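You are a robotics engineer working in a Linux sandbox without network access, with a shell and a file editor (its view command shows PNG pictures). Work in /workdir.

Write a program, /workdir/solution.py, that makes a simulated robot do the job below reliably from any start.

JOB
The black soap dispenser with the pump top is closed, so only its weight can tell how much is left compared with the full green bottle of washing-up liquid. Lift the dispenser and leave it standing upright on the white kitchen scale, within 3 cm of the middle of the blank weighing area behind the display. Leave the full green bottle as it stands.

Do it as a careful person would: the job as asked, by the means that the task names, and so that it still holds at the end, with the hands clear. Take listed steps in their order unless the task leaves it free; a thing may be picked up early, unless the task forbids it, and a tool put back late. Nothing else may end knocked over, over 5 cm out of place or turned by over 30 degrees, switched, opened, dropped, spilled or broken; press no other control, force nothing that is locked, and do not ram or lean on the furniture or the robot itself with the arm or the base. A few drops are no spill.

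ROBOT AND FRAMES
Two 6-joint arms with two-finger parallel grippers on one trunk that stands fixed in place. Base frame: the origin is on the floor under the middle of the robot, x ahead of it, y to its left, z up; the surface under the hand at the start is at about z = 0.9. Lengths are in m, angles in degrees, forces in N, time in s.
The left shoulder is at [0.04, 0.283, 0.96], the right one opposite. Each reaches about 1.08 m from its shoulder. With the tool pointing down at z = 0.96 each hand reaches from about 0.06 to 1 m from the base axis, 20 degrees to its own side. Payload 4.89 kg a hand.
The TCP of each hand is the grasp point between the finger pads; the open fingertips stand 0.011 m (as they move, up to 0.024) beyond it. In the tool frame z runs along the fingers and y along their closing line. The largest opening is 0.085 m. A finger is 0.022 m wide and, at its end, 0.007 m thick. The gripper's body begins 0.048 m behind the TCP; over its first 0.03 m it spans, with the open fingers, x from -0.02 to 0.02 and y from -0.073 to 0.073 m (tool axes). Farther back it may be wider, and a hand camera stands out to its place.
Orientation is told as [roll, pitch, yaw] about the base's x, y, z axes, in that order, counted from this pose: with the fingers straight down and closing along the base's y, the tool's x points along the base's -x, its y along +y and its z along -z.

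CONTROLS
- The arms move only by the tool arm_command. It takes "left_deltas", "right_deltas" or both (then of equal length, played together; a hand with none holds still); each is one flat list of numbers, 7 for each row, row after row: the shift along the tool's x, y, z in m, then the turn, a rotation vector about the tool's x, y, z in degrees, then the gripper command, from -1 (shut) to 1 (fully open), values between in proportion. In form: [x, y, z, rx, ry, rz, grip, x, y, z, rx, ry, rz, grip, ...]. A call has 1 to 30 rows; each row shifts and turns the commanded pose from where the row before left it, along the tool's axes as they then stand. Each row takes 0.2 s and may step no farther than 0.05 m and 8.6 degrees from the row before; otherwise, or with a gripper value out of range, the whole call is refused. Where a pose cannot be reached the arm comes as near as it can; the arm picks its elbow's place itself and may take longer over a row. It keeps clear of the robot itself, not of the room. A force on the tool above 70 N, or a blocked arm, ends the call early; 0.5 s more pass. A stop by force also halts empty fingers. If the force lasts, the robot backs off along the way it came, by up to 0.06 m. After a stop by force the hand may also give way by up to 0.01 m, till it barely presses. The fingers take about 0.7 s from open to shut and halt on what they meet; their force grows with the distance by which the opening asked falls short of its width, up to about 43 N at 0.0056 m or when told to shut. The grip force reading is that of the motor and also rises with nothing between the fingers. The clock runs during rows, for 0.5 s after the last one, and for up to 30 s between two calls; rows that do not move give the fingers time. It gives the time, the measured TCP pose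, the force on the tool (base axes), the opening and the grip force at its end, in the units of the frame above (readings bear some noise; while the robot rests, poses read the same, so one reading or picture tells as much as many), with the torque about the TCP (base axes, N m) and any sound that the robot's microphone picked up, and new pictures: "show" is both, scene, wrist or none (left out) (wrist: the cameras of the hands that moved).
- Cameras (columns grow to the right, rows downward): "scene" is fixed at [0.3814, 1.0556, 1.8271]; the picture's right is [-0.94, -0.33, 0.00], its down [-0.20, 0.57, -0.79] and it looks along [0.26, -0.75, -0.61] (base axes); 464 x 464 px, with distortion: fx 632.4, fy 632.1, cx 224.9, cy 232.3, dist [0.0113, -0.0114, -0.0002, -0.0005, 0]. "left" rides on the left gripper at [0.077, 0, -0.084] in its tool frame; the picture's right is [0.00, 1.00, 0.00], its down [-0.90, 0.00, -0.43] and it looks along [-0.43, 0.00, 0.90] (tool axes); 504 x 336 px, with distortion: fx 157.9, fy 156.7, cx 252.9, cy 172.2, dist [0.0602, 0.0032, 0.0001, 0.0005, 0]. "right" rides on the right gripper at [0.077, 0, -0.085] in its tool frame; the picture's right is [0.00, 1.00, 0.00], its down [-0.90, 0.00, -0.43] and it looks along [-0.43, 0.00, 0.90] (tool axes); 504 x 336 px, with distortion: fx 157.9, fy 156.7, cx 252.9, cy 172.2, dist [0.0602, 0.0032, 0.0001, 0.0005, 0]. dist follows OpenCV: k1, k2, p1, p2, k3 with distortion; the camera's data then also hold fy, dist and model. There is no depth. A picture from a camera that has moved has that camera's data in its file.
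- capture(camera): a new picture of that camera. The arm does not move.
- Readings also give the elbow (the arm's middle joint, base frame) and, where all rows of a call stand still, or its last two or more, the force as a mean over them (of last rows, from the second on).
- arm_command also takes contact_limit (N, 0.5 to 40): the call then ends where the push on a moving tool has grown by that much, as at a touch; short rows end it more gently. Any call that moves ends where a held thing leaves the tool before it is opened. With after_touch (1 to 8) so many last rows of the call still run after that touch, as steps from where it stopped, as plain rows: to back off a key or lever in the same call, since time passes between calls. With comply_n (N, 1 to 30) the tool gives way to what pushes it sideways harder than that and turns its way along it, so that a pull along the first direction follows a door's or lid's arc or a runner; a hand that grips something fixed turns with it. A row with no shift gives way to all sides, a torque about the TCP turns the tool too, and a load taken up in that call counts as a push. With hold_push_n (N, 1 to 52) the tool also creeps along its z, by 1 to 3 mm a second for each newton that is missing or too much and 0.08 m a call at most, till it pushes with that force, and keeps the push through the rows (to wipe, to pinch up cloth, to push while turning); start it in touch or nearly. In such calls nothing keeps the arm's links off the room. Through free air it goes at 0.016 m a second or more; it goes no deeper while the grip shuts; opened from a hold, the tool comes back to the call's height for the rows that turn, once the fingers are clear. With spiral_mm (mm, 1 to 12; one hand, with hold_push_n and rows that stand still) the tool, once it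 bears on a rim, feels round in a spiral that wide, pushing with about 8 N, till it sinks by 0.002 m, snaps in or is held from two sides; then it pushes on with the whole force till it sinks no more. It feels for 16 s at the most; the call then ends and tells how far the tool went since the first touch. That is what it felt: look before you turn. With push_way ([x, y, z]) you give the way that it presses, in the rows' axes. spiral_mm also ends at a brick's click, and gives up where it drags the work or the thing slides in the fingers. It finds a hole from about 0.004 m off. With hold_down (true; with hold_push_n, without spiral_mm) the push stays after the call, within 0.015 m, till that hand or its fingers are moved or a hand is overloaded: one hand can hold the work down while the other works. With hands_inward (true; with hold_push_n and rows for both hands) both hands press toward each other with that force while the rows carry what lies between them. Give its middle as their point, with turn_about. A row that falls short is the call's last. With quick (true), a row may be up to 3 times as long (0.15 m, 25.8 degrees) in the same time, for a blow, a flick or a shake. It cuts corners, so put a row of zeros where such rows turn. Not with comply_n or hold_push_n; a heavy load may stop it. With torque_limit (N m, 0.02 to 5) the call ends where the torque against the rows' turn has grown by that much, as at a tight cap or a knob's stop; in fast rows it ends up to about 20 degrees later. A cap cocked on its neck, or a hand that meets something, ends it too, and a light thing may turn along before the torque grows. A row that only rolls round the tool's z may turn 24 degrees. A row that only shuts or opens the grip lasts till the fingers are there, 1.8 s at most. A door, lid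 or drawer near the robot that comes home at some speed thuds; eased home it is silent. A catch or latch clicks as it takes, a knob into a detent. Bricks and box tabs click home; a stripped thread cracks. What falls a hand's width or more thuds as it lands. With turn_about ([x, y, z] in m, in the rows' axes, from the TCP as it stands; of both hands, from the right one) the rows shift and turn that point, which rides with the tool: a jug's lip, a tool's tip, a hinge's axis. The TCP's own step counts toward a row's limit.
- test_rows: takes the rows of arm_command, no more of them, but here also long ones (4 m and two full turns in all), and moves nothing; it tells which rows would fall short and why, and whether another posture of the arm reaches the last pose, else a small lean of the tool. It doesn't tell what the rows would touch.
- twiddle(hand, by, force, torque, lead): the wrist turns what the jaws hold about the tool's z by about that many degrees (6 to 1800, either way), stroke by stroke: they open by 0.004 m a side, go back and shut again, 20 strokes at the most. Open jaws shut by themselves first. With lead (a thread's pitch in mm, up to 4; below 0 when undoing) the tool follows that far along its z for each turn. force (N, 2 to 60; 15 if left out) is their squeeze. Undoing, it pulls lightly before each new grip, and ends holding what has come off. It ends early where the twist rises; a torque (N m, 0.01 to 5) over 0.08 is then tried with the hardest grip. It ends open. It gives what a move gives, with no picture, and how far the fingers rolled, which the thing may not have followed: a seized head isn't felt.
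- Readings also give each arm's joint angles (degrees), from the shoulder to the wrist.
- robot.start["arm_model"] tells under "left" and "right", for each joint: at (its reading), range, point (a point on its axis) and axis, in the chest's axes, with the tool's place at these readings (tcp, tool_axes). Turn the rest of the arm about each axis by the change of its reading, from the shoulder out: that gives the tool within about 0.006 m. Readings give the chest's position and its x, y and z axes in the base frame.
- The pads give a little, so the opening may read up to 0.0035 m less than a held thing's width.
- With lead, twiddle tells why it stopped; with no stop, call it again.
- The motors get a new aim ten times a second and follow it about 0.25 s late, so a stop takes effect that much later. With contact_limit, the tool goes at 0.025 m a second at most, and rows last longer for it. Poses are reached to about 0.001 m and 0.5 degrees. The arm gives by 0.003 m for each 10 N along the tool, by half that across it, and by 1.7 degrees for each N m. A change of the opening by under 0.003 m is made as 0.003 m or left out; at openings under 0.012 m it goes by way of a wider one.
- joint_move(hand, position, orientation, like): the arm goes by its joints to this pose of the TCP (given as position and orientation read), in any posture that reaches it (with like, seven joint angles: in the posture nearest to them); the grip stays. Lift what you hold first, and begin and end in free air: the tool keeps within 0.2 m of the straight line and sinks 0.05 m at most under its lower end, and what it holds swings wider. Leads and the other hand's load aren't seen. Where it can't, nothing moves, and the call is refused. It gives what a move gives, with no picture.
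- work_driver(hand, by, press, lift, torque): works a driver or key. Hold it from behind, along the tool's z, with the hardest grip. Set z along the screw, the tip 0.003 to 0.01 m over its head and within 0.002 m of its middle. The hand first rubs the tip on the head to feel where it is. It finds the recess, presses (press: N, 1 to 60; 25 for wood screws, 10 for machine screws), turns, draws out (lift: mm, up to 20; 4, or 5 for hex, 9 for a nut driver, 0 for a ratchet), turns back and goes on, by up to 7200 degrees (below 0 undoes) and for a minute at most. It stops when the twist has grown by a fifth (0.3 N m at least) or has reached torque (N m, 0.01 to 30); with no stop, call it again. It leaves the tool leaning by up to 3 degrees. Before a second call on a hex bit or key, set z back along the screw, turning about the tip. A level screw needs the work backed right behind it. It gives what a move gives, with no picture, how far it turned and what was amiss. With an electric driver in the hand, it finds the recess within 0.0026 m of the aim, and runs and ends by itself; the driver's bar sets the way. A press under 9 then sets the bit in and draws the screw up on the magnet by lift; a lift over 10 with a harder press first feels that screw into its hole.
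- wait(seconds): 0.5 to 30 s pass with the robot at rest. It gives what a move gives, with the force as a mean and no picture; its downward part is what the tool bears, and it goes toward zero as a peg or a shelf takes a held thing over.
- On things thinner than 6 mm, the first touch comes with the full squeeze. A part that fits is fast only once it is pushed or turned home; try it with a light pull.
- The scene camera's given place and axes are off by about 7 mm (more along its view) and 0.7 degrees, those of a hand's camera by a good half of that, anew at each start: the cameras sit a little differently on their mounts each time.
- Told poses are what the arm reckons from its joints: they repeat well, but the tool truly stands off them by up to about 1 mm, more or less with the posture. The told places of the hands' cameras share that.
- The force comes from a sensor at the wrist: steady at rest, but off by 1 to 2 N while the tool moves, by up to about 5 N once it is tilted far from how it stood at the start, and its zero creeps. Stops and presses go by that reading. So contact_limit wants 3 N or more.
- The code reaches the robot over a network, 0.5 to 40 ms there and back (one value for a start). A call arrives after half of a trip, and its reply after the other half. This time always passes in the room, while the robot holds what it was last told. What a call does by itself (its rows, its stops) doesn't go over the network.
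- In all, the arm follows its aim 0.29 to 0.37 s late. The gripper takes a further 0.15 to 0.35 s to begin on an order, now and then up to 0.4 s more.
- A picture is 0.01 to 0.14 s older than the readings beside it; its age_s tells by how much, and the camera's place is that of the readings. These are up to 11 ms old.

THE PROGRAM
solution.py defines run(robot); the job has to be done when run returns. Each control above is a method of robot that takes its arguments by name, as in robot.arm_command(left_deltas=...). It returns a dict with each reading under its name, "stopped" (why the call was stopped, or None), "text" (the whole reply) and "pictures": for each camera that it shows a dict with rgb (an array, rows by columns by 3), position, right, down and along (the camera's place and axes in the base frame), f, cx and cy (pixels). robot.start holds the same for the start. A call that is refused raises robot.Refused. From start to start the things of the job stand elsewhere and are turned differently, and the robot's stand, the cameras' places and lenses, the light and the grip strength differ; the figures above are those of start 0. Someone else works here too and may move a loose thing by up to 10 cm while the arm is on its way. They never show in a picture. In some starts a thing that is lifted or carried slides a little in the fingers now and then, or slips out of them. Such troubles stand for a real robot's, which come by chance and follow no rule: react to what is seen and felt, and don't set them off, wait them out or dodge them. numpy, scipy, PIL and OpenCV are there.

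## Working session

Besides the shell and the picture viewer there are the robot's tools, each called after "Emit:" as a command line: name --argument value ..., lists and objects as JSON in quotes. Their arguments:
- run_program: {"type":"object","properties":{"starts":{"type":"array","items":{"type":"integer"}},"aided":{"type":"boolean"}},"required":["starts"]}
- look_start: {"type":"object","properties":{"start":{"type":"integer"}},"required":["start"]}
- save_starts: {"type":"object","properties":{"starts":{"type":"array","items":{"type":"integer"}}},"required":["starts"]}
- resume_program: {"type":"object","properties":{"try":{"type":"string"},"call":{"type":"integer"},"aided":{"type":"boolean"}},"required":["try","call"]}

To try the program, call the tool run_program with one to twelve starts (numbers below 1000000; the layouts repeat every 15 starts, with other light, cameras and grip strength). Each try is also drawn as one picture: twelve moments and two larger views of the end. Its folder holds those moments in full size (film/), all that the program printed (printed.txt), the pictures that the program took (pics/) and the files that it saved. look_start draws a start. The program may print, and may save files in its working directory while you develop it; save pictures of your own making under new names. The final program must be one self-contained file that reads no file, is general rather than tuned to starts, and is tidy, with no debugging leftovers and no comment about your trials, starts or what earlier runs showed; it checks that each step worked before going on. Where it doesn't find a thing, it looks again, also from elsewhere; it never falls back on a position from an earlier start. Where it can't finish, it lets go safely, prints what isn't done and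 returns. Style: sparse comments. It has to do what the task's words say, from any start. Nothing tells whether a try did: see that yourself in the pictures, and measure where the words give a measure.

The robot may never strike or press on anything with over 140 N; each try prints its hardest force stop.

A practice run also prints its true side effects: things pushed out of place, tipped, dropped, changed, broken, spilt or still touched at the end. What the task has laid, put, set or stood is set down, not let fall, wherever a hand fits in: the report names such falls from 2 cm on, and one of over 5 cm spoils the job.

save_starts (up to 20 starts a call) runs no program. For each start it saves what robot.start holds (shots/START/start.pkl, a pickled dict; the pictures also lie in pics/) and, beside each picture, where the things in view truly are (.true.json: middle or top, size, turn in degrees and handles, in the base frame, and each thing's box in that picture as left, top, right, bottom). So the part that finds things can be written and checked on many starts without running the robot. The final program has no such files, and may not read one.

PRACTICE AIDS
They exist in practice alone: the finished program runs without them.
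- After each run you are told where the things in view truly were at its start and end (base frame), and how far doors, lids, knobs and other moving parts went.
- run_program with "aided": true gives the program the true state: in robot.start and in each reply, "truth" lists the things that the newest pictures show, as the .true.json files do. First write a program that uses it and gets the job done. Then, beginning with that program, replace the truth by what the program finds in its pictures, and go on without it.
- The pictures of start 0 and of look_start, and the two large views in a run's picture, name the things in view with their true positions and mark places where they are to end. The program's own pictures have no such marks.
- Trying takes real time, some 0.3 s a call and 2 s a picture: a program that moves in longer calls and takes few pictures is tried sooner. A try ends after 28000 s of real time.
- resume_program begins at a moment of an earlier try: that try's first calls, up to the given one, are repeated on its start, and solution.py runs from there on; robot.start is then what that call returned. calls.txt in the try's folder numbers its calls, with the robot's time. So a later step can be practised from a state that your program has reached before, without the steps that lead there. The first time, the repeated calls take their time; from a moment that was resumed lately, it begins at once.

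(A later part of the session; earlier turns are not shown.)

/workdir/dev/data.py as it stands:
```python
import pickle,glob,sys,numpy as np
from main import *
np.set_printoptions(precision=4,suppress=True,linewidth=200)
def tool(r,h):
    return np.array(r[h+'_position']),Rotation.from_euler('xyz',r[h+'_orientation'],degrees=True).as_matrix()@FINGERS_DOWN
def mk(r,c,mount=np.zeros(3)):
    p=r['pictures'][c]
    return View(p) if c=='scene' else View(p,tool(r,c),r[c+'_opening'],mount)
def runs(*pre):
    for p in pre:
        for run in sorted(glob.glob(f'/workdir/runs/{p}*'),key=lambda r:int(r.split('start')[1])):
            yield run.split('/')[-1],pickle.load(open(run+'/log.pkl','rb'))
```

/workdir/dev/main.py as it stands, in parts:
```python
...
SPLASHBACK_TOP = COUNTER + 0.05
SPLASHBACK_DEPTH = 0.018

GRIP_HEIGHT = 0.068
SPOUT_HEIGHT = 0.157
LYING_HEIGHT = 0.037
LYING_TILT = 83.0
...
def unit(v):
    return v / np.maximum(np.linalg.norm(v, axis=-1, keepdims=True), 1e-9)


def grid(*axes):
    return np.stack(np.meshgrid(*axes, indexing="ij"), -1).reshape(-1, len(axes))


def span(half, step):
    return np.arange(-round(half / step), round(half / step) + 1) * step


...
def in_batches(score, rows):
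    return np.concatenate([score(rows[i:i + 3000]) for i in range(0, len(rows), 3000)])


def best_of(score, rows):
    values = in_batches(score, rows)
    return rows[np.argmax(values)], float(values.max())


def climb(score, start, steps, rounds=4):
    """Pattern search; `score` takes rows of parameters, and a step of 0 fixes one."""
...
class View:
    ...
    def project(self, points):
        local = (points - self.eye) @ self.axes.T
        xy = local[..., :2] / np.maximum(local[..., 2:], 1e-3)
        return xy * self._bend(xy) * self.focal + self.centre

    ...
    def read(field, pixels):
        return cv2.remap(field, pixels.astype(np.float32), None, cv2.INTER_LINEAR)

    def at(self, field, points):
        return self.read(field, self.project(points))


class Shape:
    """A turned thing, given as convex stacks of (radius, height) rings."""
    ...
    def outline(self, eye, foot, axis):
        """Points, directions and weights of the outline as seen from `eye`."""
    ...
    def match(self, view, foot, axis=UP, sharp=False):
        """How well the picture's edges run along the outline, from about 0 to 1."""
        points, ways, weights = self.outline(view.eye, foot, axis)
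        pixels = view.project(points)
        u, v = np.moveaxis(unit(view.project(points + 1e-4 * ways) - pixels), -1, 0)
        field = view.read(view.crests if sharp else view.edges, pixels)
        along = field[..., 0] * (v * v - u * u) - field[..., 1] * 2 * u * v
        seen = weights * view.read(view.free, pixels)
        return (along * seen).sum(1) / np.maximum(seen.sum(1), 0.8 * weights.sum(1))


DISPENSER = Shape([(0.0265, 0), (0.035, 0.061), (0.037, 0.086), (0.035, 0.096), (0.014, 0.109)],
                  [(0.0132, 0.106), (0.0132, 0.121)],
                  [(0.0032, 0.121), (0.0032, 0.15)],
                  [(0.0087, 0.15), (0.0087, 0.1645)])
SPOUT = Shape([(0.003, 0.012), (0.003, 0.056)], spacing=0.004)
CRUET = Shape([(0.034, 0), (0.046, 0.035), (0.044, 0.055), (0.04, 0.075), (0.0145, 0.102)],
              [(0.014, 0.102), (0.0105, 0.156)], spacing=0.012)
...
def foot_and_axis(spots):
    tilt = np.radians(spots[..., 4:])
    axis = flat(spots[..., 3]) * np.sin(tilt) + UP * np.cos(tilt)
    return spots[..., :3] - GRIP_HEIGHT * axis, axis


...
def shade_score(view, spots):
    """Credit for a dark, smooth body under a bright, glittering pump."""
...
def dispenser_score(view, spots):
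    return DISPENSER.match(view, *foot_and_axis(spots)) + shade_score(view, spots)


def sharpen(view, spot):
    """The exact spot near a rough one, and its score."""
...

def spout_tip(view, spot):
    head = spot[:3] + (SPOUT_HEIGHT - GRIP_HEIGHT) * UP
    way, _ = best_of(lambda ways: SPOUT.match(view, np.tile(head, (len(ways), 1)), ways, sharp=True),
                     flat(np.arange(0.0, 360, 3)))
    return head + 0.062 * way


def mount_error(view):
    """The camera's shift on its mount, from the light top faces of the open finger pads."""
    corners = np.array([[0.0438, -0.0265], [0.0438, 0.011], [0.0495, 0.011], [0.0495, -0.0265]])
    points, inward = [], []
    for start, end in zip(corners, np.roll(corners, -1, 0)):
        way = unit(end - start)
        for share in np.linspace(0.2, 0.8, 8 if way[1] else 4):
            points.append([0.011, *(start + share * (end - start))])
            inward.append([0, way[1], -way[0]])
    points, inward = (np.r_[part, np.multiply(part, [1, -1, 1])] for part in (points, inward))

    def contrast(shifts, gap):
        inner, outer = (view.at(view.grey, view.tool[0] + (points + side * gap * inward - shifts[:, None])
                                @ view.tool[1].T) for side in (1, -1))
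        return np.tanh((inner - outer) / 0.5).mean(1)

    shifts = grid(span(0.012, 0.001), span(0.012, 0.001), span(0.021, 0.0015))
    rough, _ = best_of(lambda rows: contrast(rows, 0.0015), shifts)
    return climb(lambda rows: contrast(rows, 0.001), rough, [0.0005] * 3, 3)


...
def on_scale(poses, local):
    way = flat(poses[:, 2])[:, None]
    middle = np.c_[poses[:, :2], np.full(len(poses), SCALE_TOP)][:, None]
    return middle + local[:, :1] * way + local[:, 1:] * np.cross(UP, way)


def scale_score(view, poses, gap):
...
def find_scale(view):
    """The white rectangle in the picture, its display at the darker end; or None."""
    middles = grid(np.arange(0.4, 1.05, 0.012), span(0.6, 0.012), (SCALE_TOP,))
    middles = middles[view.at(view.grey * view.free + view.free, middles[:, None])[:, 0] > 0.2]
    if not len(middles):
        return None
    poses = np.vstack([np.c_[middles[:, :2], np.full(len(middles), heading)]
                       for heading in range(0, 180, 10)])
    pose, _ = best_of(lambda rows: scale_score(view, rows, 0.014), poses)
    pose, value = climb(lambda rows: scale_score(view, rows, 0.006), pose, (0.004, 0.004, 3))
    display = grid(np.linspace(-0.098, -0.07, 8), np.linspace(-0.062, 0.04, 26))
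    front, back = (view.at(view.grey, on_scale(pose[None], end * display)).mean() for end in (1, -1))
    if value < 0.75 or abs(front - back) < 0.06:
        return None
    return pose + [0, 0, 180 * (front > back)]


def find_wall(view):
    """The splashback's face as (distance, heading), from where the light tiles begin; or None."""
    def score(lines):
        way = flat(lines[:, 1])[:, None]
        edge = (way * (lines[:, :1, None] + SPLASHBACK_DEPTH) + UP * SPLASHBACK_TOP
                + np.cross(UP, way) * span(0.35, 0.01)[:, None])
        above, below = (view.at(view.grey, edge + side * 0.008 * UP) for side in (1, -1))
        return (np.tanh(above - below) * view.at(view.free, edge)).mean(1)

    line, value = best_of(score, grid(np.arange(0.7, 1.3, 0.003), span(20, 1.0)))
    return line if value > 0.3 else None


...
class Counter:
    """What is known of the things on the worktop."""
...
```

View /workdir/dev/v.png

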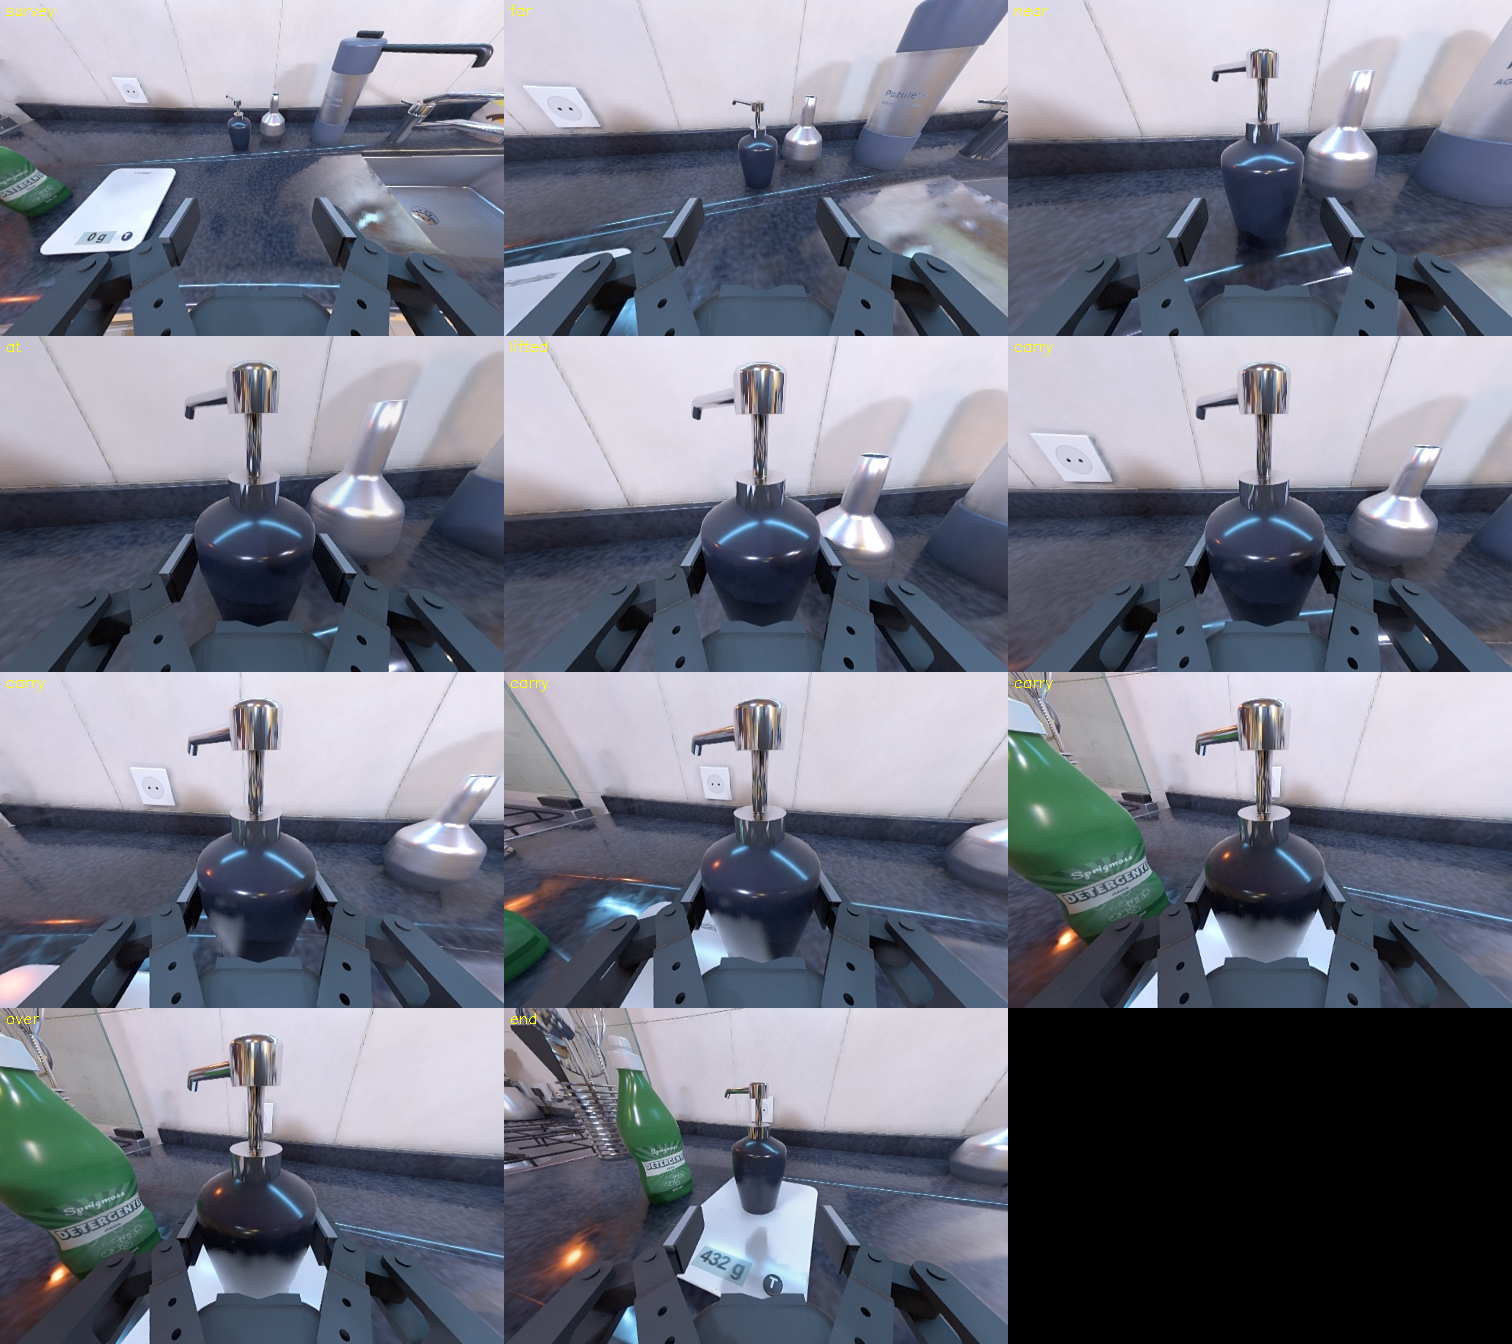

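```bash
cd /workdir/dev; python - <<'E'
s=open('main.py').read()
old=s[s.index("    display = grid(np.linspace(-0.098"):s.index("def find_wall")]
new='''    display = grid(np.linspace(-0.098, -0.07, 8), np.linspace(-0.062, 0.03, 26))
    ends = (view.at(view.grey, on_scale(pose[None], end * display)) for end in (1, -1))
    front, back = (np.percentile(end, 85) - np.percentile(end, 25) for end in ends)
    if value < 0.75 or abs(front - back) < 0.04:
        return None
    return pose + [0, 0, 180 * (back > front)]


'''
s=s.replace(old,new).replace("its display at the darker end","its display at the mottled end")
open('main.py','w').write(s)
E
cat > t6.py <<'E'
from data import *
import main
M=pickle.load(open('mounts.pkl','rb'))
for name,log in runs('003','005'):
    L={}
    for t,r,T in log: L.setdefault(t,(r,T))
    r,T=L['survey']; o=[]
    for c in('left','right','scene'):
        view=mk(r,c,M[name] if c=='right' else np.zeros(3))
        tr=np.r_[T['kitchen scale']['centre'][:2],0]
        pose, value = climb(lambda rows: scale_score(view, rows, 0.006), tr, (0.004, 0.004, 3))
        display = grid(np.linspace(-0.098, -0.07, 8), np.linspace(-0.062, 0.03, 26))
        ends = (view.at(view.grey, on_scale(pose[None], end * display)) for end in (1, -1))
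        front, back = (np.percentile(end, 85) - np.percentile(end, 25) for end in ends)
        s=find_scale(view)
        o.append(f"{c} {value:.2f} {front:.2f}/{back:.2f} {None if s is None else ((s-tr)*[1e3,1e3,1]).round()}")
    print(name,*o,sep=' | ')
E
python t6.py
```

```text
003_start1 | left 0.83 0.20/0.03 [-4.  5.  0.] | right 0.55 0.16/0.03 None | scene 0.53 0.00/1.11 [-31.   2.   0.]
003_start2 | left 0.95 0.28/0.04 [0. 2. 0.] | right 0.43 0.99/0.03 None | scene 0.97 0.36/0.04 [2. 5. 0.]
003_start3 | left 0.93 0.29/0.02 [-1.  4.  1.] | right 0.45 0.89/0.02 None | scene 0.97 0.27/0.01 [-4. 12.  0.]
003_start4 | left 0.87 0.23/0.03 [-3.  4.  0.] | right 0.77 0.32/0.02 [-0. -2.  0.] | scene 0.94 0.29/0.07 [-6.  0.  2.]
003_start5 | left 0.94 0.28/0.03 [-3. -3.  0.] | right 0.54 0.45/0.03 None | scene 0.97 0.25/0.02 [-11. -12.   0.]
003_start6 | left 0.84 0.24/0.03 [-0. -1.  0.] | right 0.57 0.19/0.03 None | scene 0.97 0.30/0.04 [-9. -7. -1.]
003_start7 | left 0.91 0.14/0.05 [-9. -5. -0.] | right 0.79 0.31/0.06 [ 5.  5. -1.] | scene 0.94 0.32/0.07 [16. -8. -0.]
003_start8 | left 0.94 0.30/0.07 [ 8. -3. -0.] | right 0.42 0.95/0.06 None | scene 0.88 0.29/0.06 [ 9. -8. -1.]
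005_start9 | left 0.87 0.24/0.01 [-3. -3. -0.] | right 0.67 1.29/0.01 None | scene 0.89 0.16/0.02 [ 3. -4. -0.]
005_start10 | left 0.93 0.25/0.04 [-1. -1. -0.] | right 0.71 0.29/0.03 None | scene 0.95 0.23/0.04 [-18.   4.  -1.]
005_start11 | left 0.95 0.31/0.01 [-10.   1.   0.] | right 0.57 1.10/0.02 None | scene 0.93 0.37/0.02 [ 1. -2. -1.]
005_start12 | left 0.87 0.28/0.02 [-9. -6.  0.] | right 0.74 1.20/0.02 None | scene 0.74 1.70/0.02 None
005_start13 | left 0.91 0.25/0.03 [-10.  11.   0.] | right 0.50 0.54/0.03 None | scene 0.95 0.30/0.03 [  0. -13.  -1.]
005_start14 | left 0.88 0.21/0.02 [-2.  6. -0.] | right 0.65 0.55/0.02 None | scene 0.94 0.28/0.03 [-6. 23.  0.]
005_start15 | left 0.87 0.13/0.00 [ 5. -2.  0.] | right 0.56 0.97/0.01 None | scene 0.95 0.27/0.02 [8. 9. 2.]
005_start17 | left 0.93 0.23/0.04 [-5.  2.  0.] | right 0.48 1.00/0.03 None | scene 0.72 0.22/0.01 None
005_start18 | left 0.90 0.23/0.02 [-4.  2. -0.] | right 0.50 0.95/0.01 None | scene 0.91 0.10/0.00 [-9.  5.  0.]
005_start23 | left 0.92 0.30/0.07 [-0.  1.  0.] | right 0.49 0.23/0.10 None | scene 0.87 0.36/0.08 [ 3. -9.  2.]
005_start27 | left 0.83 0.24/0.02 [-13.  -0.  -0.] | right 0.65 1.01/0.02 None | scene 0.87 0.24/0.02 [ 15. -10.   0.]
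005_start33 | left 0.92 0.27/0.02 [-3. -1.  0.] | right 0.52 0.21/0.02 None | scene 0.97 0.30/0.02 [-2. -4.  0.]
```

```bash
cd /workdir/dev; time python t5.py
```

```text
start1 scale [-4.  5.  0.] [-31.   2.   0.] wall 0.141 2.0 0.138 bottle [-31.   9.] cruet [3. 0.] [0.4 0.4 0.3]
start2 scale [0. 2. 0.] [2. 5. 0.] wall 0.131 1.0 0.134 bottle [ 1. -2.] cruet [ 3. -0.] [0.2 0.3 0.3]
start3 scale [-1.  4.  1.] [-4. 12.  0.] wall 0.141 0.0 0.144 bottle [-4. 13.] cruet [-7.  4.] [0.3 0.3 0.3]
start4 scale [-3.  4.  0.] [-6.  0.  2.] wall 0.13 1.0 0.136 bottle [-10.   7.] cruet [-7.  4.] [0.4 0.3 0.3]
start5 scale [-3. -3.  0.] [-11. -12.   0.] wall nan 0.0 nan bottle [-27. -17.] cruet [-3.  1.] [0.3 0.3 0.3]
start6 scale [-0. -1.  0.] [-9. -7. -1.] wall 0.132 1.0 0.135 bottle [-18.   7.] cruet [ 4. -3.] [0.3 0.3 0.3]
start7 scale [-9. -5. -0.] [16. -8. -0.] wall 0.145 0.0 0.154 bottle [ 12. -18.] cruet [2. 1.] [0.4 0.3 0.3]
start8 scale [ 8. -3. -0.] [ 9. -8. -1.] wall 0.14 1.0 0.137 bottle [ 4. -3.] cruet [ 5. -2.] [0.3 0.3 0.3]
start9 scale [-3. -3. -0.] [ 3. -4. -0.] wall 0.136 1.0 0.136 bottle [16.  1.] cruet [ 4. -4.] [0.4 0.3 0.3]
start10 scale [-1. -1. -0.] [-18.   4.  -1.] wall 0.138 1.0 0.138 bottle [-16.   4.] cruet [-3. -1.] [0.3 0.3 0.3]
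start11 scale [-10.   1.   0.] [ 1. -2. -1.] wall 0.143 1.0 0.146 bottle [-20.   8.] cruet [12. -7.] [0.3 0.3 0.3]
start12 scale [-9. -6.  0.] None wall 0.132 0.0 0.126 bottle [-15.  -2.] cruet [ 2. -3.] [0.3 0.3 0.3]
start13 scale [-10.  11.   0.] [  0. -13.  -1.] wall 0.12 0.0 0.126 bottle [13. 13.] cruet [-3.  0.] [0.4 0.3 0.3]
start14 scale [-2.  6. -0.] [-6. 23.  0.] wall 0.138 2.0 0.144 bottle [10. -5.] cruet [-12.   5.] [0.3 0.3 0.3]
start15 scale [ 5. -2.  0.] [8. 9. 2.] wall 0.138 0.0 0.135 bottle [ 3. -6.] cruet [-1.  2.] [0.4 0.3 0.3]
start17 scale [-5.  2.  0.] None wall 0.143 0.0 0.152 bottle [  9. -10.] cruet [ 7. -4.] [0.2 0.3 0.3]
start18 scale [-4.  2. -0.] [-9.  5.  0.] wall 0.135 -1.0 0.141 bottle [-28.  -3.] cruet [-17.   9.] [0.4 0.3 0.3]
start23 scale [-0.  1.  0.] [ 3. -9.  2.] wall 0.134 1.0 0.134 bottle [12. -3.] cruet [ 9. -4.] [0.3 0.3 0.3]
start27 scale [-13.  -0.  -0.] [ 15. -10.   0.] wall 0.138 0.0 0.132 bottle [ 9. -2.] cruet [1. 1.] [0.3 0.3 0.3]
start33 scale [-3. -1.  0.] [-2. -4.  0.] wall 0.144 0.0 0.15 bottle [-4. -3.] cruet [ 1. -0.] [0.3 0.3 0.3]
far 20 med [-0.   -0.33  0.83 -2.5 ] worst [ 5.1  5.3  5.3 10.7] score [0.72 0.75 0.77] spout [ 29.  31.  37. 149. 160.]
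mid 23 med [-0.31 -0.12  0.81  0.  ] worst [ 4.8  5.6 12.5 13.4] score [0.69 0.72 0.73] spout [148. 151. 155. 158. 162.]
near 23 med [-0.44 -0.13  0.74  1.  ] worst [2.  2.6 3.2 3.3] score [0.63 0.64 0.64] spout [146. 151. 162. 171. 180.]
at 19 med [-0.68 -0.16  0.7   2.  ] worst [1.5 1.7 1.9 2. ] score [0.56 0.58 0.58] spout [149. 163. 171. 174. 177.]
end 18 med [ 1.91  1.08  0.83 12.  ] worst [3.4 3.7 4.3 4.8] score [0.77 0.79 0.8 ] spout [104. 108. 114. 167. 177.]
real	0m43.182s
user	0m42.640s
sys	0m1.600s
```

```bash
cd /workdir/dev; python - <<'E'
s=open('main.py').read()
old=s[s.index("def spout_tip"):s.index("def mount_error")]
new='''# A hold tells how it sits in the hand: its grip point's shifts along its axis, sideways and
# forward, the hand's pitch against it, and its sideways lean.
def held_spots(tool, holds):
    pitch, lean = np.radians(holds[..., 3]), np.radians(holds[..., 4])
    axis = unit(np.stack([np.cos(pitch), np.tan(lean), -np.sin(pitch)], -1))
    forward = np.stack([np.sin(pitch), np.zeros_like(pitch), np.cos(pitch)], -1)
    point = holds[..., :1] * axis + holds[..., 1:2] * [0, 1, 0] + holds[..., 2:3] * forward
    x, y, z = np.moveaxis(axis @ tool[1].T, -1, 0)
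    angles = np.stack([np.arctan2(y, x), np.arctan2(np.hypot(x, y), z)], -1)
    return np.concatenate([tool[0] + point @ tool[1].T, np.degrees(angles)], -1)


def find_hold(view, expected):
    def score(holds):
        return DISPENSER.match(view, *foot_and_axis(held_spots(view.tool, holds)))

    holds = grid(np.arange(-0.05, 0.015, 0.0015), (0,), span(0.015, 0.003) + 0.004,
                 span(30, 3.0) + expected[3], (0,))
    return max((climb(score, start, (0.001, 0.001, 0.0015, 1.5, 1), 3)
                for start in (expected, best_of(score, holds)[0])), key=lambda found: found[1])


'''
s=s.replace(old,new)
s=s.replace("SPOUT = Shape([(0.003, 0.012), (0.003, 0.056)], spacing=0.004)\n","").replace("SPOUT_HEIGHT = 0.157\n","")
s=s.replace("SPLASHBACK_DEPTH = 0.018","SPLASHBACK_DEPTH = 0.028")
open('main.py','w').write(s)
E
cat > t7.py <<'E'
from data import *
M=pickle.load(open('mounts.pkl','rb'))
for name,log in runs('003','005'):
    exp=np.array([0,0,0.003,4,0.]); out=[]
    for tag,r,T in log:
        if tag in('lifted','carry','over') and 'right' in (r.get('pictures') or {}):
            v=mk(r,'right',M[name]); t0=time.time()
            h,val=find_hold(v,exp); exp=h
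            s=held_spots(v.tool,h); f,a=foot_and_axis(s)
            d=T['soap dispenser']
            e=(f+0.061*a-d['centre'])*1e3
            out.append(f"[{h[0]*1e3:.0f} {h[1]*1e3:.0f} {h[2]*1e3:.0f} {h[3]:.0f} {h[4]:.0f} v{val:.2f} e{np.linalg.norm(e[:2]):.0f},{e[2]:.0f} t{s[4]:.0f}/{d['tilt']}]")
    print(name[4:],*out[::1 if name[4:] in('start18','start2') else 2],round(time.time()-t0,2))
E
python t7.py
```

```text
start1 [-0 0 2 2 0 v0.58 e1,-0 t3/0] [-0 -0 3 4 0 v0.60 e1,-0 t1/0] [0 -0 3 2 0 v0.58 e1,1 t2/0] 0.28
start2 [-0 -1 3 2 0 v0.55 e1,-1 t2/0] [-0 -0 4 3 0 v0.55 e0,-1 t1/0] [-3 -1 2 -4 -2 v0.41 e2,1 t9/2] [10 0 0 2 -2 v0.45 e2,14 t3/2] [12 0 -1 4 -2 v0.41 e4,15 t2/3] [-2 1 16 28 -4 v0.42 e15,9 t25/3] 0.28
start3 [-13 0 -5 3 -1 v0.16 e117,52 t1/83] [13 0 -5 27 -0 v0.16 e317,76 t23/83] [-42 2 1 78 1 v0.32 e494,60 t74/83] 0.25
start4 [1 0 2 2 -0 v0.58 e1,2 t2/0] [1 0 2 2 -1 v0.56 e2,1 t2/0] [2 0 1 2 -0 v0.59 e3,2 t2/0] 0.25
start5 [-0 0 2 1 0 v0.48 e1,0 t3/0] [-0 0 2 2 0 v0.57 e2,0 t2/0] [0 -0 2 2 0 v0.51 e1,0 t2/0] 0.24
start6 [1 0 2 2 -0 v0.56 e2,1 t2/0] [1 -0 2 2 -1 v0.51 e1,1 t2/0] [1 0 2 2 -0 v0.46 e1,1 t2/0] 0.26
start7 [1 0 3 3 -0 v0.58 e0,0 t1/0] [1 0 2 4 0 v0.54 e0,-0 t0/0] [1 -0 2 5 0 v0.53 e1,-0 t1/0] 0.24
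start8 [0 0 1 3 0 v0.56 e1,-0 t1/0] [-0 0 1 3 -0 v0.53 e1,-1 t1/0] [0 0 1 4 0 v0.52 e1,0 t0/0] 0.25
start9 [1 0 2 1 -0 v0.62 e1,1 t3/0] [1 -0 2 1 -0 v0.54 e1,1 t3/0] [1 0 2 1 -0 v0.54 e1,2 t3/0] 0.24
start10 [0 0 2 5 0 v0.58 e1,1 t1/0] [1 -0 3 2 0 v0.60 e1,1 t2/0] [-1 0 2 2 0 v0.52 e0,1 t2/0] 0.25
start11 [0 0 3 2 0 v0.50 e1,0 t2/0] [1 -0 2 4 0 v0.58 e1,1 t0/0] [2 -0 4 -0 -1 v0.50 e2,1 t4/0] 0.26
start12 [-1 1 4 2 -0 v0.49 e1,-0 t2/0] [1 0 3 1 -1 v0.61 e1,1 t3/0] [1 -0 2 2 0 v0.51 e1,1 t2/0] 0.26
start13 [-0 0 2 1 0 v0.49 e1,-0 t3/0] [0 -0 2 1 -0 v0.54 e1,0 t3/0] [1 0 2 1 -0 v0.51 e1,0 t3/0] 0.28
start14 [0 0 2 2 -0 v0.57 e1,1 t2/0] [0 -0 2 2 -0 v0.50 e1,1 t2/1] [0 -0 2 2 -0 v0.53 e1,1 t2/0] 0.26
start15 [0 0 2 1 0 v0.55 e1,-0 t3/0] [2 0 1 4 0 v0.55 e1,2 t0/0] [-5 -0 5 -0 4 v0.39 e4,-0 t6/4] 0.28
start17 [-2 -0 2 2 1 v0.54 e0,-2 t2/0] [0 0 1 2 0 v0.49 e2,0 t2/0] [1 -0 1 1 1 v0.48 e1,-0 t3/1] 0.25
start18 [-5 1 10 25 0 v0.48 e10,25 t21/2] [-5 0 10 25 2 v0.53 e11,26 t21/2] [-3 -0 10 25 2 v0.45 e10,27 t21/2] [-16 -1 -0 48 1 v0.41 e3,17 t44/26] [-37 0 -2 36 1 v0.38 e7,-5 t32/27] [-54 -2 -7 34 -2 v0.47 e10,-21 t30/27] 0.26
start23 [0 0 2 1 0 v0.52 e1,-0 t3/0] [-5 0 2 3 3 v0.52 e1,0 t3/3] [-6 4 16 30 -1 v0.49 e19,7 t26/3] 0.22
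start27 [-1 1 3 2 0 v0.41 e1,-1 t1/0] [0 -0 2 3 1 v0.58 e0,1 t1/0] [0 -0 4 3 1 v0.53 e2,1 t1/0] 0.24
start33 [1 -0 2 4 0 v0.64 e1,0 t0/0] [1 -0 2 3 0 v0.57 e1,0 t1/0] [1 -0 2 4 0 v0.51 e1,0 t1/0] 0.25
```

```bash
cd /workdir/dev; cat > t8.py <<'E'
from data import *
M=pickle.load(open('mounts.pkl','rb'))
ims=[]
def draw(im,v,s,col):
    f,a=foot_and_axis(s[None]); P,W,w=DISPENSER.outline(v.eye,f,a)
    for p in v.project(P[0][w[0]>0]): cv2.circle(im,(int(round(p[0])),int(round(p[1]))),1,col,-1)
for name,log in runs('003','005'):
    if name[4:] not in('start2','start18','start23'): continue
    exp=np.array([0,0,0.003,4,0.]); k=0
    for tag,r,T in log:
        if tag in('lifted','carry','over') and 'right' in (r.get('pictures') or {}):
            v=mk(r,'right',M[name]); h,val=find_hold(v,exp); exp=h; k+=1
            if k not in (1,3,6): continue
            im=(255*(r['pictures']['right']['rgb']/255.)**0.7).astype(np.uint8).copy()
            draw(im,v,held_spots(v.tool,h),(255,0,0))
            d=np.array(T['soap dispenser']['centre'])
            draw(im,v,np.r_[d+[0,0,0.007],0,0],(0,255,0))
            ims.append(im)
cv2.imwrite('v.png',np.vstack([np.hstack(ims[i:i+3]) for i in range(0,9,3)])[:,:,::-1])
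E
python t8.py
```

```text
(no output)
```

View /workdir/dev/v.png

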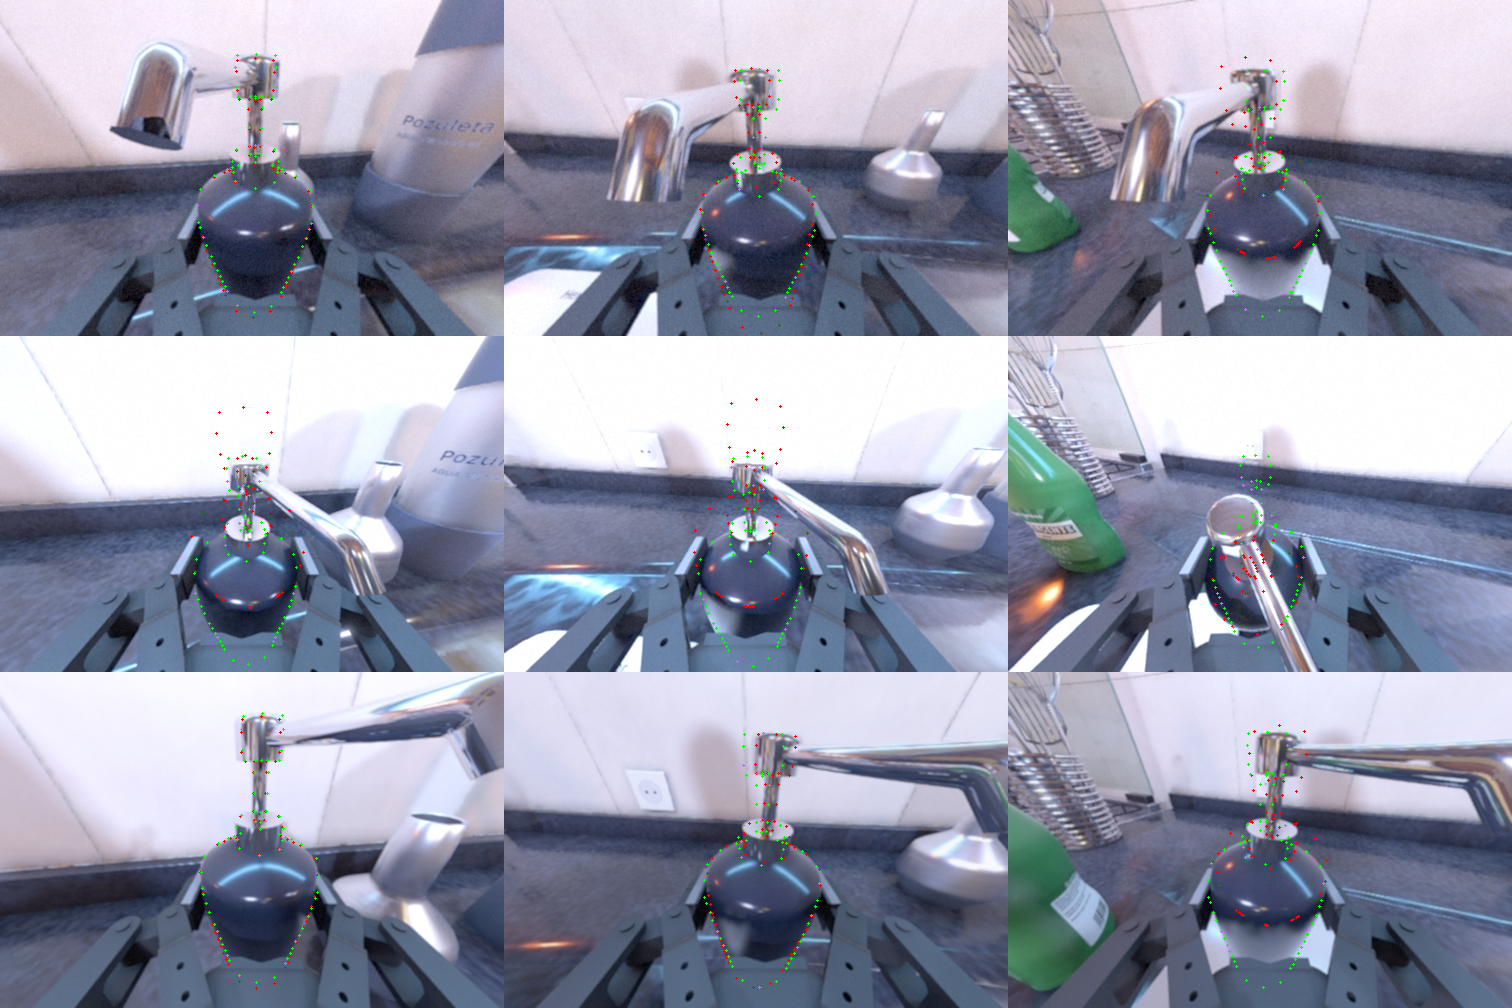

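```bash
cd /workdir/dev; python - <<'E'
s=open('main.py').read()
s=s.replace('''        pixels = view.project(points)
        u, v =''','''        weights = weights * np.linalg.norm(np.cross(ways, unit(points - view.eye)), axis=-1)
        pixels = view.project(points)
        u, v =''')
old=s[s.index("def find_hold"):s.index("def mount_error")]
new='''def find_hold(view, expected):
    def score(holds):
        spots = held_spots(view.tool, holds)
        return (DISPENSER.match(view, *foot_and_axis(spots)) + SH * shade_score(view, spots)
                - PR * np.abs(holds[:, 3] - expected[3]))

    holds = grid(np.arange(-0.05, 0.012, 0.002), (0,), (0, 0.004, 0.008),
                 span(24, 4.0) + expected[3], span(6, 1.5))
    starts = [expected, *holds[np.argsort(-in_batches(score, holds))[:3]]]
    return max((climb(score, start, (0.001, 0.001, 0.0015, 1.5, 1), 2) for start in starts),
               key=lambda found: found[1])


SH, PR = 0, 0.002
'''
s=s.replace(old,new)
open('main.py','w').write(s)
E
cat > t7.py <<'E'
from data import *
import main
main.SH=float(sys.argv[1]); main.PR=float(sys.argv[2])
M=pickle.load(open('mounts.pkl','rb')); E=[]
for name,log in runs('003','005'):
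    exp=np.array([0,0,0.003,4,0.]); out=[]
    for tag,r,T in log:
        if tag in('lifted','carry','over') and 'right' in (r.get('pictures') or {}):
            v=mk(r,'right',M[name]); t0=time.time()
            h,val=find_hold(v,exp); exp=h
            s=held_spots(v.tool,h); f,a=foot_and_axis(s)
            d=T['soap dispenser']
            e=(f+0.061*a-d['centre'])*1e3
            if name[4:] not in('start3','start18'): E.append([np.linalg.norm(e[:2]),abs(e[2]),abs(s[4]-d['tilt']),val])
            out.append(f"[{h[0]*1e3:.0f} {h[1]*1e3:.0f} {h[2]*1e3:.0f} {h[3]:.0f} {h[4]:.0f} v{val:.2f} e{np.linalg.norm(e[:2]):.0f},{e[2]:.0f} t{s[4]:.0f}/{d['tilt']}]")
    if name[4:] in('start18','start2','start3','start15','start23'): print(name[4:],*out,round(time.time()-t0,2))
E=np.array(E); print(np.percentile(E,[0,5,50,95,100],axis=0).round(2))
E
(python t7.py 0 0.002 > a.txt & python t7.py 1 0.002 > b.txt; wait); cat a.txt b.txt
```

```text
start2 [0 -1 3 2 0 v0.55 e1,-1 t2/0] [-0 -0 3 2 0 v0.50 e1,-1 t2/0] [-2 -0 2 -4 -2 v0.40 e2,1 t8/2] [-3 -1 2 -2 -2 v0.39 e2,0 t7/2] [-8 -0 4 2 -2 v0.40 e1,-4 t3/3] [-8 -1 4 2 -2 v0.41 e1,-4 t3/3] 0.41
start3 [-16 1 -0 2 4 v0.17 e115,49 t4/83] [1 1 -2 10 7 v0.15 e213,66 t10/83] [3 0 9 19 -1 v0.14 e307,71 t15/83] [9 1 8 33 -2 v0.15 e409,77 t29/83] [11 1 12 34 -4 v0.21 e508,82 t31/83] [11 2 12 34 -4 v0.19 e508,82 t31/83] 0.4
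start15 [0 0 2 1 0 v0.56 e1,-0 t3/0] [0 0 1 5 0 v0.54 e1,0 t1/0] [2 0 2 4 0 v0.55 e1,1 t1/0] [-1 0 1 3 0 v0.48 e1,0 t1/0] [-3 0 1 -0 5 v0.41 e1,2 t7/4] [-3 0 0 -1 5 v0.42 e1,2 t7/4] 0.48
start18 [-28 0 7 5 1 v0.46 e4,-2 t1/2] [-30 -0 8 -2 1 v0.41 e2,-4 t6/2] [-16 0 9 1 -3 v0.37 e5,10 t4/2] [-48 0 7 13 4 v0.28 e5,-19 t10/26] [-50 -0 7 16 6 v0.38 e9,-19 t14/27] [-50 -0 7 16 6 v0.38 e8,-19 t14/27] 0.42
start23 [0 0 2 2 0 v0.55 e1,-0 t3/0] [-6 0 2 2 4 v0.48 e1,-1 t4/3] [-6 0 2 4 4 v0.50 e1,-1 t3/3] [-6 0 4 4 4 v0.42 e3,-1 t3/3] [-4 0 4 0 4 v0.41 e2,1 t5/3] [-4 0 2 0 4 v0.42 e1,1 t5/3] 0.44
[[0.2  0.01 0.08 0.39]
 [0.38 0.05 0.21 0.41]
 [1.03 0.69 1.6  0.51]
 [2.04 2.19 3.53 0.6 ]
 [3.24 4.07 6.33 0.61]]
start2 [0 -1 2 2 0 v0.73 e1,-1 t2/0] [-1 -0 3 2 0 v0.67 e1,-2 t2/0] [-3 0 5 -2 -3 v0.58 e2,1 t7/2] [-3 -0 5 -2 -4 v0.57 e2,1 t7/2] [-8 -0 4 2 -2 v0.54 e1,-4 t3/3] [-3 -0 1 6 -2 v0.59 e2,1 t3/3] 0.44
start3 [-17 -0 3 2 6 v0.24 e114,48 t7/83] [4 1 -2 17 -0 v0.22 e213,68 t13/83] [-10 0 1 21 -4 v0.22 e308,56 t18/83] [-0 1 -2 24 -1 v0.21 e411,64 t20/83] [-2 2 -3 27 0 v0.14 e511,63 t23/83] [-23 -2 -3 27 -5 v0.18 e508,44 t24/83] 0.44
start15 [0 0 2 1 0 v0.75 e1,-0 t3/0] [2 0 2 3 0 v0.74 e1,1 t1/0] [2 0 2 3 0 v0.75 e1,2 t1/0] [-1 0 2 2 0 v0.68 e0,0 t2/0] [-3 0 1 -1 5 v0.60 e1,2 t7/4] [-3 0 1 -1 5 v0.61 e1,2 t7/4] 0.43
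start18 [-28 0 8 6 1 v0.62 e5,-2 t2/2] [-30 -0 8 -2 1 v0.58 e2,-4 t6/2] [-25 0 9 25 2 v0.52 e17,6 t21/2] [-48 0 8 13 4 v0.40 e6,-19 t10/26] [-44 0 6 10 6 v0.44 e7,-16 t8/27] [-44 0 9 6 6 v0.45 e6,-16 t6/27] 0.44
start23 [0 0 2 2 0 v0.78 e1,-0 t3/0] [-6 0 2 2 4 v0.68 e1,-1 t4/3] [-6 1 4 6 2 v0.72 e3,-1 t3/3] [-6 -1 2 6 4 v0.62 e2,-1 t4/3] [-5 0 4 6 3 v0.57 e3,-0 t4/3] [-3 0 3 -1 3 v0.58 e1,1 t6/3] 0.4
[[0.16 0.03 0.09 0.54]
 [0.3  0.11 0.21 0.58]
 [1.08 0.77 1.96 0.71]
 [2.29 2.23 3.78 0.8 ]
 [3.28 4.59 5.04 0.84]]
```

```bash
cd /workdir/dev; python - <<'E'
s=open('main.py').read()
old=s[s.index("def find_hold"):s.index("def mount_error")]
new='''def find_hold(view, expected):
    def score(holds):
        return (dispenser_score(view, held_spots(view.tool, holds))
                - 0.002 * np.abs(holds[:, 3] - expected[3]))

    holds = grid(np.arange(-0.05, 0.012, 0.002), (0,), (0, 0.004, 0.008),
                 span(24, 4.0) + expected[3], span(6, 1.5))
    starts = [expected, *holds[np.argsort(-in_batches(score, holds))[:3]]]
    return max((climb(score, start, (0.001, 0.001, 0.0015, 1.5, 1), 2) for start in starts),
               key=lambda found: found[1])


'''
s=s.replace(old,new)
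open('main.py','w').write(s)
E
cat > t9.py <<'E'
from data import *
M=pickle.load(open('mounts.pkl','rb'))
ims=[]
def draw(im,v,s,col):
    f,a=foot_and_axis(s[None]); P,W,w=DISPENSER.outline(v.eye,f,a)
    for p in v.project(P[0][w[0]>0]): cv2.circle(im,(int(round(p[0])),int(round(p[1]))),0,col,-1)
for name,log in runs('003_start3','004_start3'):
    C=Counter(); r=[r for t,r,T in log if t=='survey']
    if r: sc=find_scale(mk(r[0],'left')); wl=find_wall(mk(r[0],'right',M['003_start3']))
    C.scale,C.wall=sc,wl; last=None
    for tag,r,T in log:
        d=T['soap dispenser']
        if d['tilt']<80: continue
        for c in (r.get('pictures') or {}):
            if c!='scene' and c+'_position' not in r: continue
            v=mk(r,c,M['003_start3'] if c=='right' else np.zeros(3)); t0=time.time()
            res=[]
            for ly in (True,False):
                f=sorted((sharpen(v,s) for s in C.spots(v,ly,np.array(d['centre']),0.25)),key=lambda x:-x[1])
                res.append(f)
            if not res[0]: continue
            s,val=res[0][0]; f,a=foot_and_axis(s)
            print(name,tag,c,np.round(v.eye,2),'lying',((f+0.061*a-d['centre'])*1e3).round(),round(s[3]),[round(x[1],2) for x in res[0]],'upright',[round(x[1],2) for x in res[1]][:1],round(time.time()-t0,1))
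            if c!='scene' and len(ims)<9:
                im=(255*(r['pictures'][c]['rgb']/255.)**0.7).astype(np.uint8).copy(); draw(im,v,s,(255,0,0)); ims.append(im)
    print(d)
while len(ims)<9: ims.append(ims[0]*0)
cv2.imwrite('v.png',np.vstack([np.hstack(ims[i:i+3]) for i in range(0,9,3)])[:,:,::-1])
E
python t9.py
```

```text
003_start3 near scene [0.54 0.62 1.75] lying [-30.  36.  -1.] 156 [0.48, 0.42, 0.39, 0.38] upright [0.36] 1.6
003_start3 near right [ 0.7  -0.09  1.05] lying [131. -59.  -1.] 162 [0.56, 0.53, 0.48, 0.45] upright [0.29] 2.3
003_start3 near scene [0.54 0.62 1.75] lying [-6. 15.  0.] 132 [0.6, 0.39, 0.38, 0.37] upright [0.37] 1.5
003_start3 near right [ 0.74 -0.12  1.05] lying [ 4. -2.  0.] 130 [0.63, 0.53, 0.42, 0.41] upright [0.31] 2.3
003_start3 near scene [0.54 0.62 1.75] lying [-8. 15.  0.] 122 [0.6, 0.46, 0.42, 0.39] upright [0.33] 1.4
003_start3 near right [ 0.79 -0.12  1.05] lying [ 4. -2.  0.] 123 [0.58, 0.45, 0.44, 0.42] upright [0.31] 2.2
003_start3 at right [ 0.84 -0.13  1.05] lying [ 0. -1.  1.] 109 [0.68, 0.51, 0.49, 0.45] upright [0.32] 2.1
003_start3 lifted scene [0.54 0.62 1.75] lying [-7. 17.  0.] 97 [0.54, 0.5, 0.46, 0.41] upright [0.35] 1.3
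003_start3 lifted left [0.35 0.36 1.32] lying [ 17. 142.   0.] 248 [0.56, 0.45, 0.43, 0.43] upright [0.31] 0.4
003_start3 lifted right [ 0.84 -0.12  1.09] lying [  1. -14.   0.] 235 [0.47, 0.47, 0.38, 0.37] upright [0.3] 1.8
003_start3 carry scene [0.54 0.62 1.75] lying [-7. 17.  0.] 97 [0.68, 0.47, 0.45, 0.44] upright [0.38] 1.3
003_start3 carry right [ 0.76 -0.07  1.09] lying [ 29. 134.   0.] 244 [0.69, 0.62, 0.55, 0.54] upright [0.32] 1.7
003_start3 carry scene [0.54 0.62 1.75] lying [-7. 17.  0.] 97 [0.63, 0.46, 0.45, 0.44] upright [0.36] 1.3
003_start3 carry right [ 0.68 -0.02  1.09] lying [ 18. 138.   0.] 253 [0.67, 0.56, 0.48, 0.43] upright [0.28] 1.5
003_start3 carry scene [0.54 0.62 1.75] lying [-7. 17.  0.] 97 [0.63, 0.45, 0.44, 0.41] upright [0.34] 1.3
003_start3 carry right [0.61 0.04 1.09] lying [ 24. 136.   0.] 254 [0.67, 0.6, 0.54, 0.5] upright [0.23] 1.3
003_start3 carry scene [0.54 0.62 1.75] lying [-7. 20.  0.] 96 [0.64, 0.49, 0.47, 0.44] upright [0.34] 1.3
003_start3 carry right [0.54 0.09 1.09] lying [ 30. 131.   0.] 253 [0.68, 0.55, 0.5, 0.49] upright [0.2] 1.2
003_start3 over scene [0.54 0.62 1.75] lying [-7. 13.  0.] 98 [0.65, 0.49, 0.47, 0.45] upright [0.37] 1.3
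003_start3 over left [0.35 0.36 1.32] lying [ 45. -63.   0.] 67 [0.54, 0.48, 0.43, 0.41] upright [0.14] 0.4
003_start3 over right [0.54 0.09 1.09] lying [ 30. 129.   0.] 257 [0.68, 0.57, 0.56, 0.54] upright [0.23] 1.2
003_start3 end scene [0.54 0.62 1.75] lying [-6. 13.  0.] 98 [0.62, 0.48, 0.46, 0.42] upright [0.34] 1.3
003_start3 end left [0.35 0.36 1.32] lying [ 41. -62.   0.] 64 [0.53, 0.49, 0.46, 0.46] upright [0.14] 0.4
003_start3 end right [0.43 0.05 1.07] lying [ 37. 131.   0.] 253 [0.69, 0.57, 0.56, 0.51] upright [0.21] 1.0
{'name': 'soap dispenser', 'centre': [0.985, -0.228, 0.936], 'size': [0.074, 0.074, 0.122], 'yaw': 3.0, 'tilt': 83, 'foot_top_z': [0.877, 0.994]}
{'name': 'soap dispenser', 'centre': [0.892, -0.114, 0.936], 'size': [0.074, 0.074, 0.122], 'yaw': 26.0, 'tilt': 83, 'foot_top_z': [0.876, 0.995]}
```

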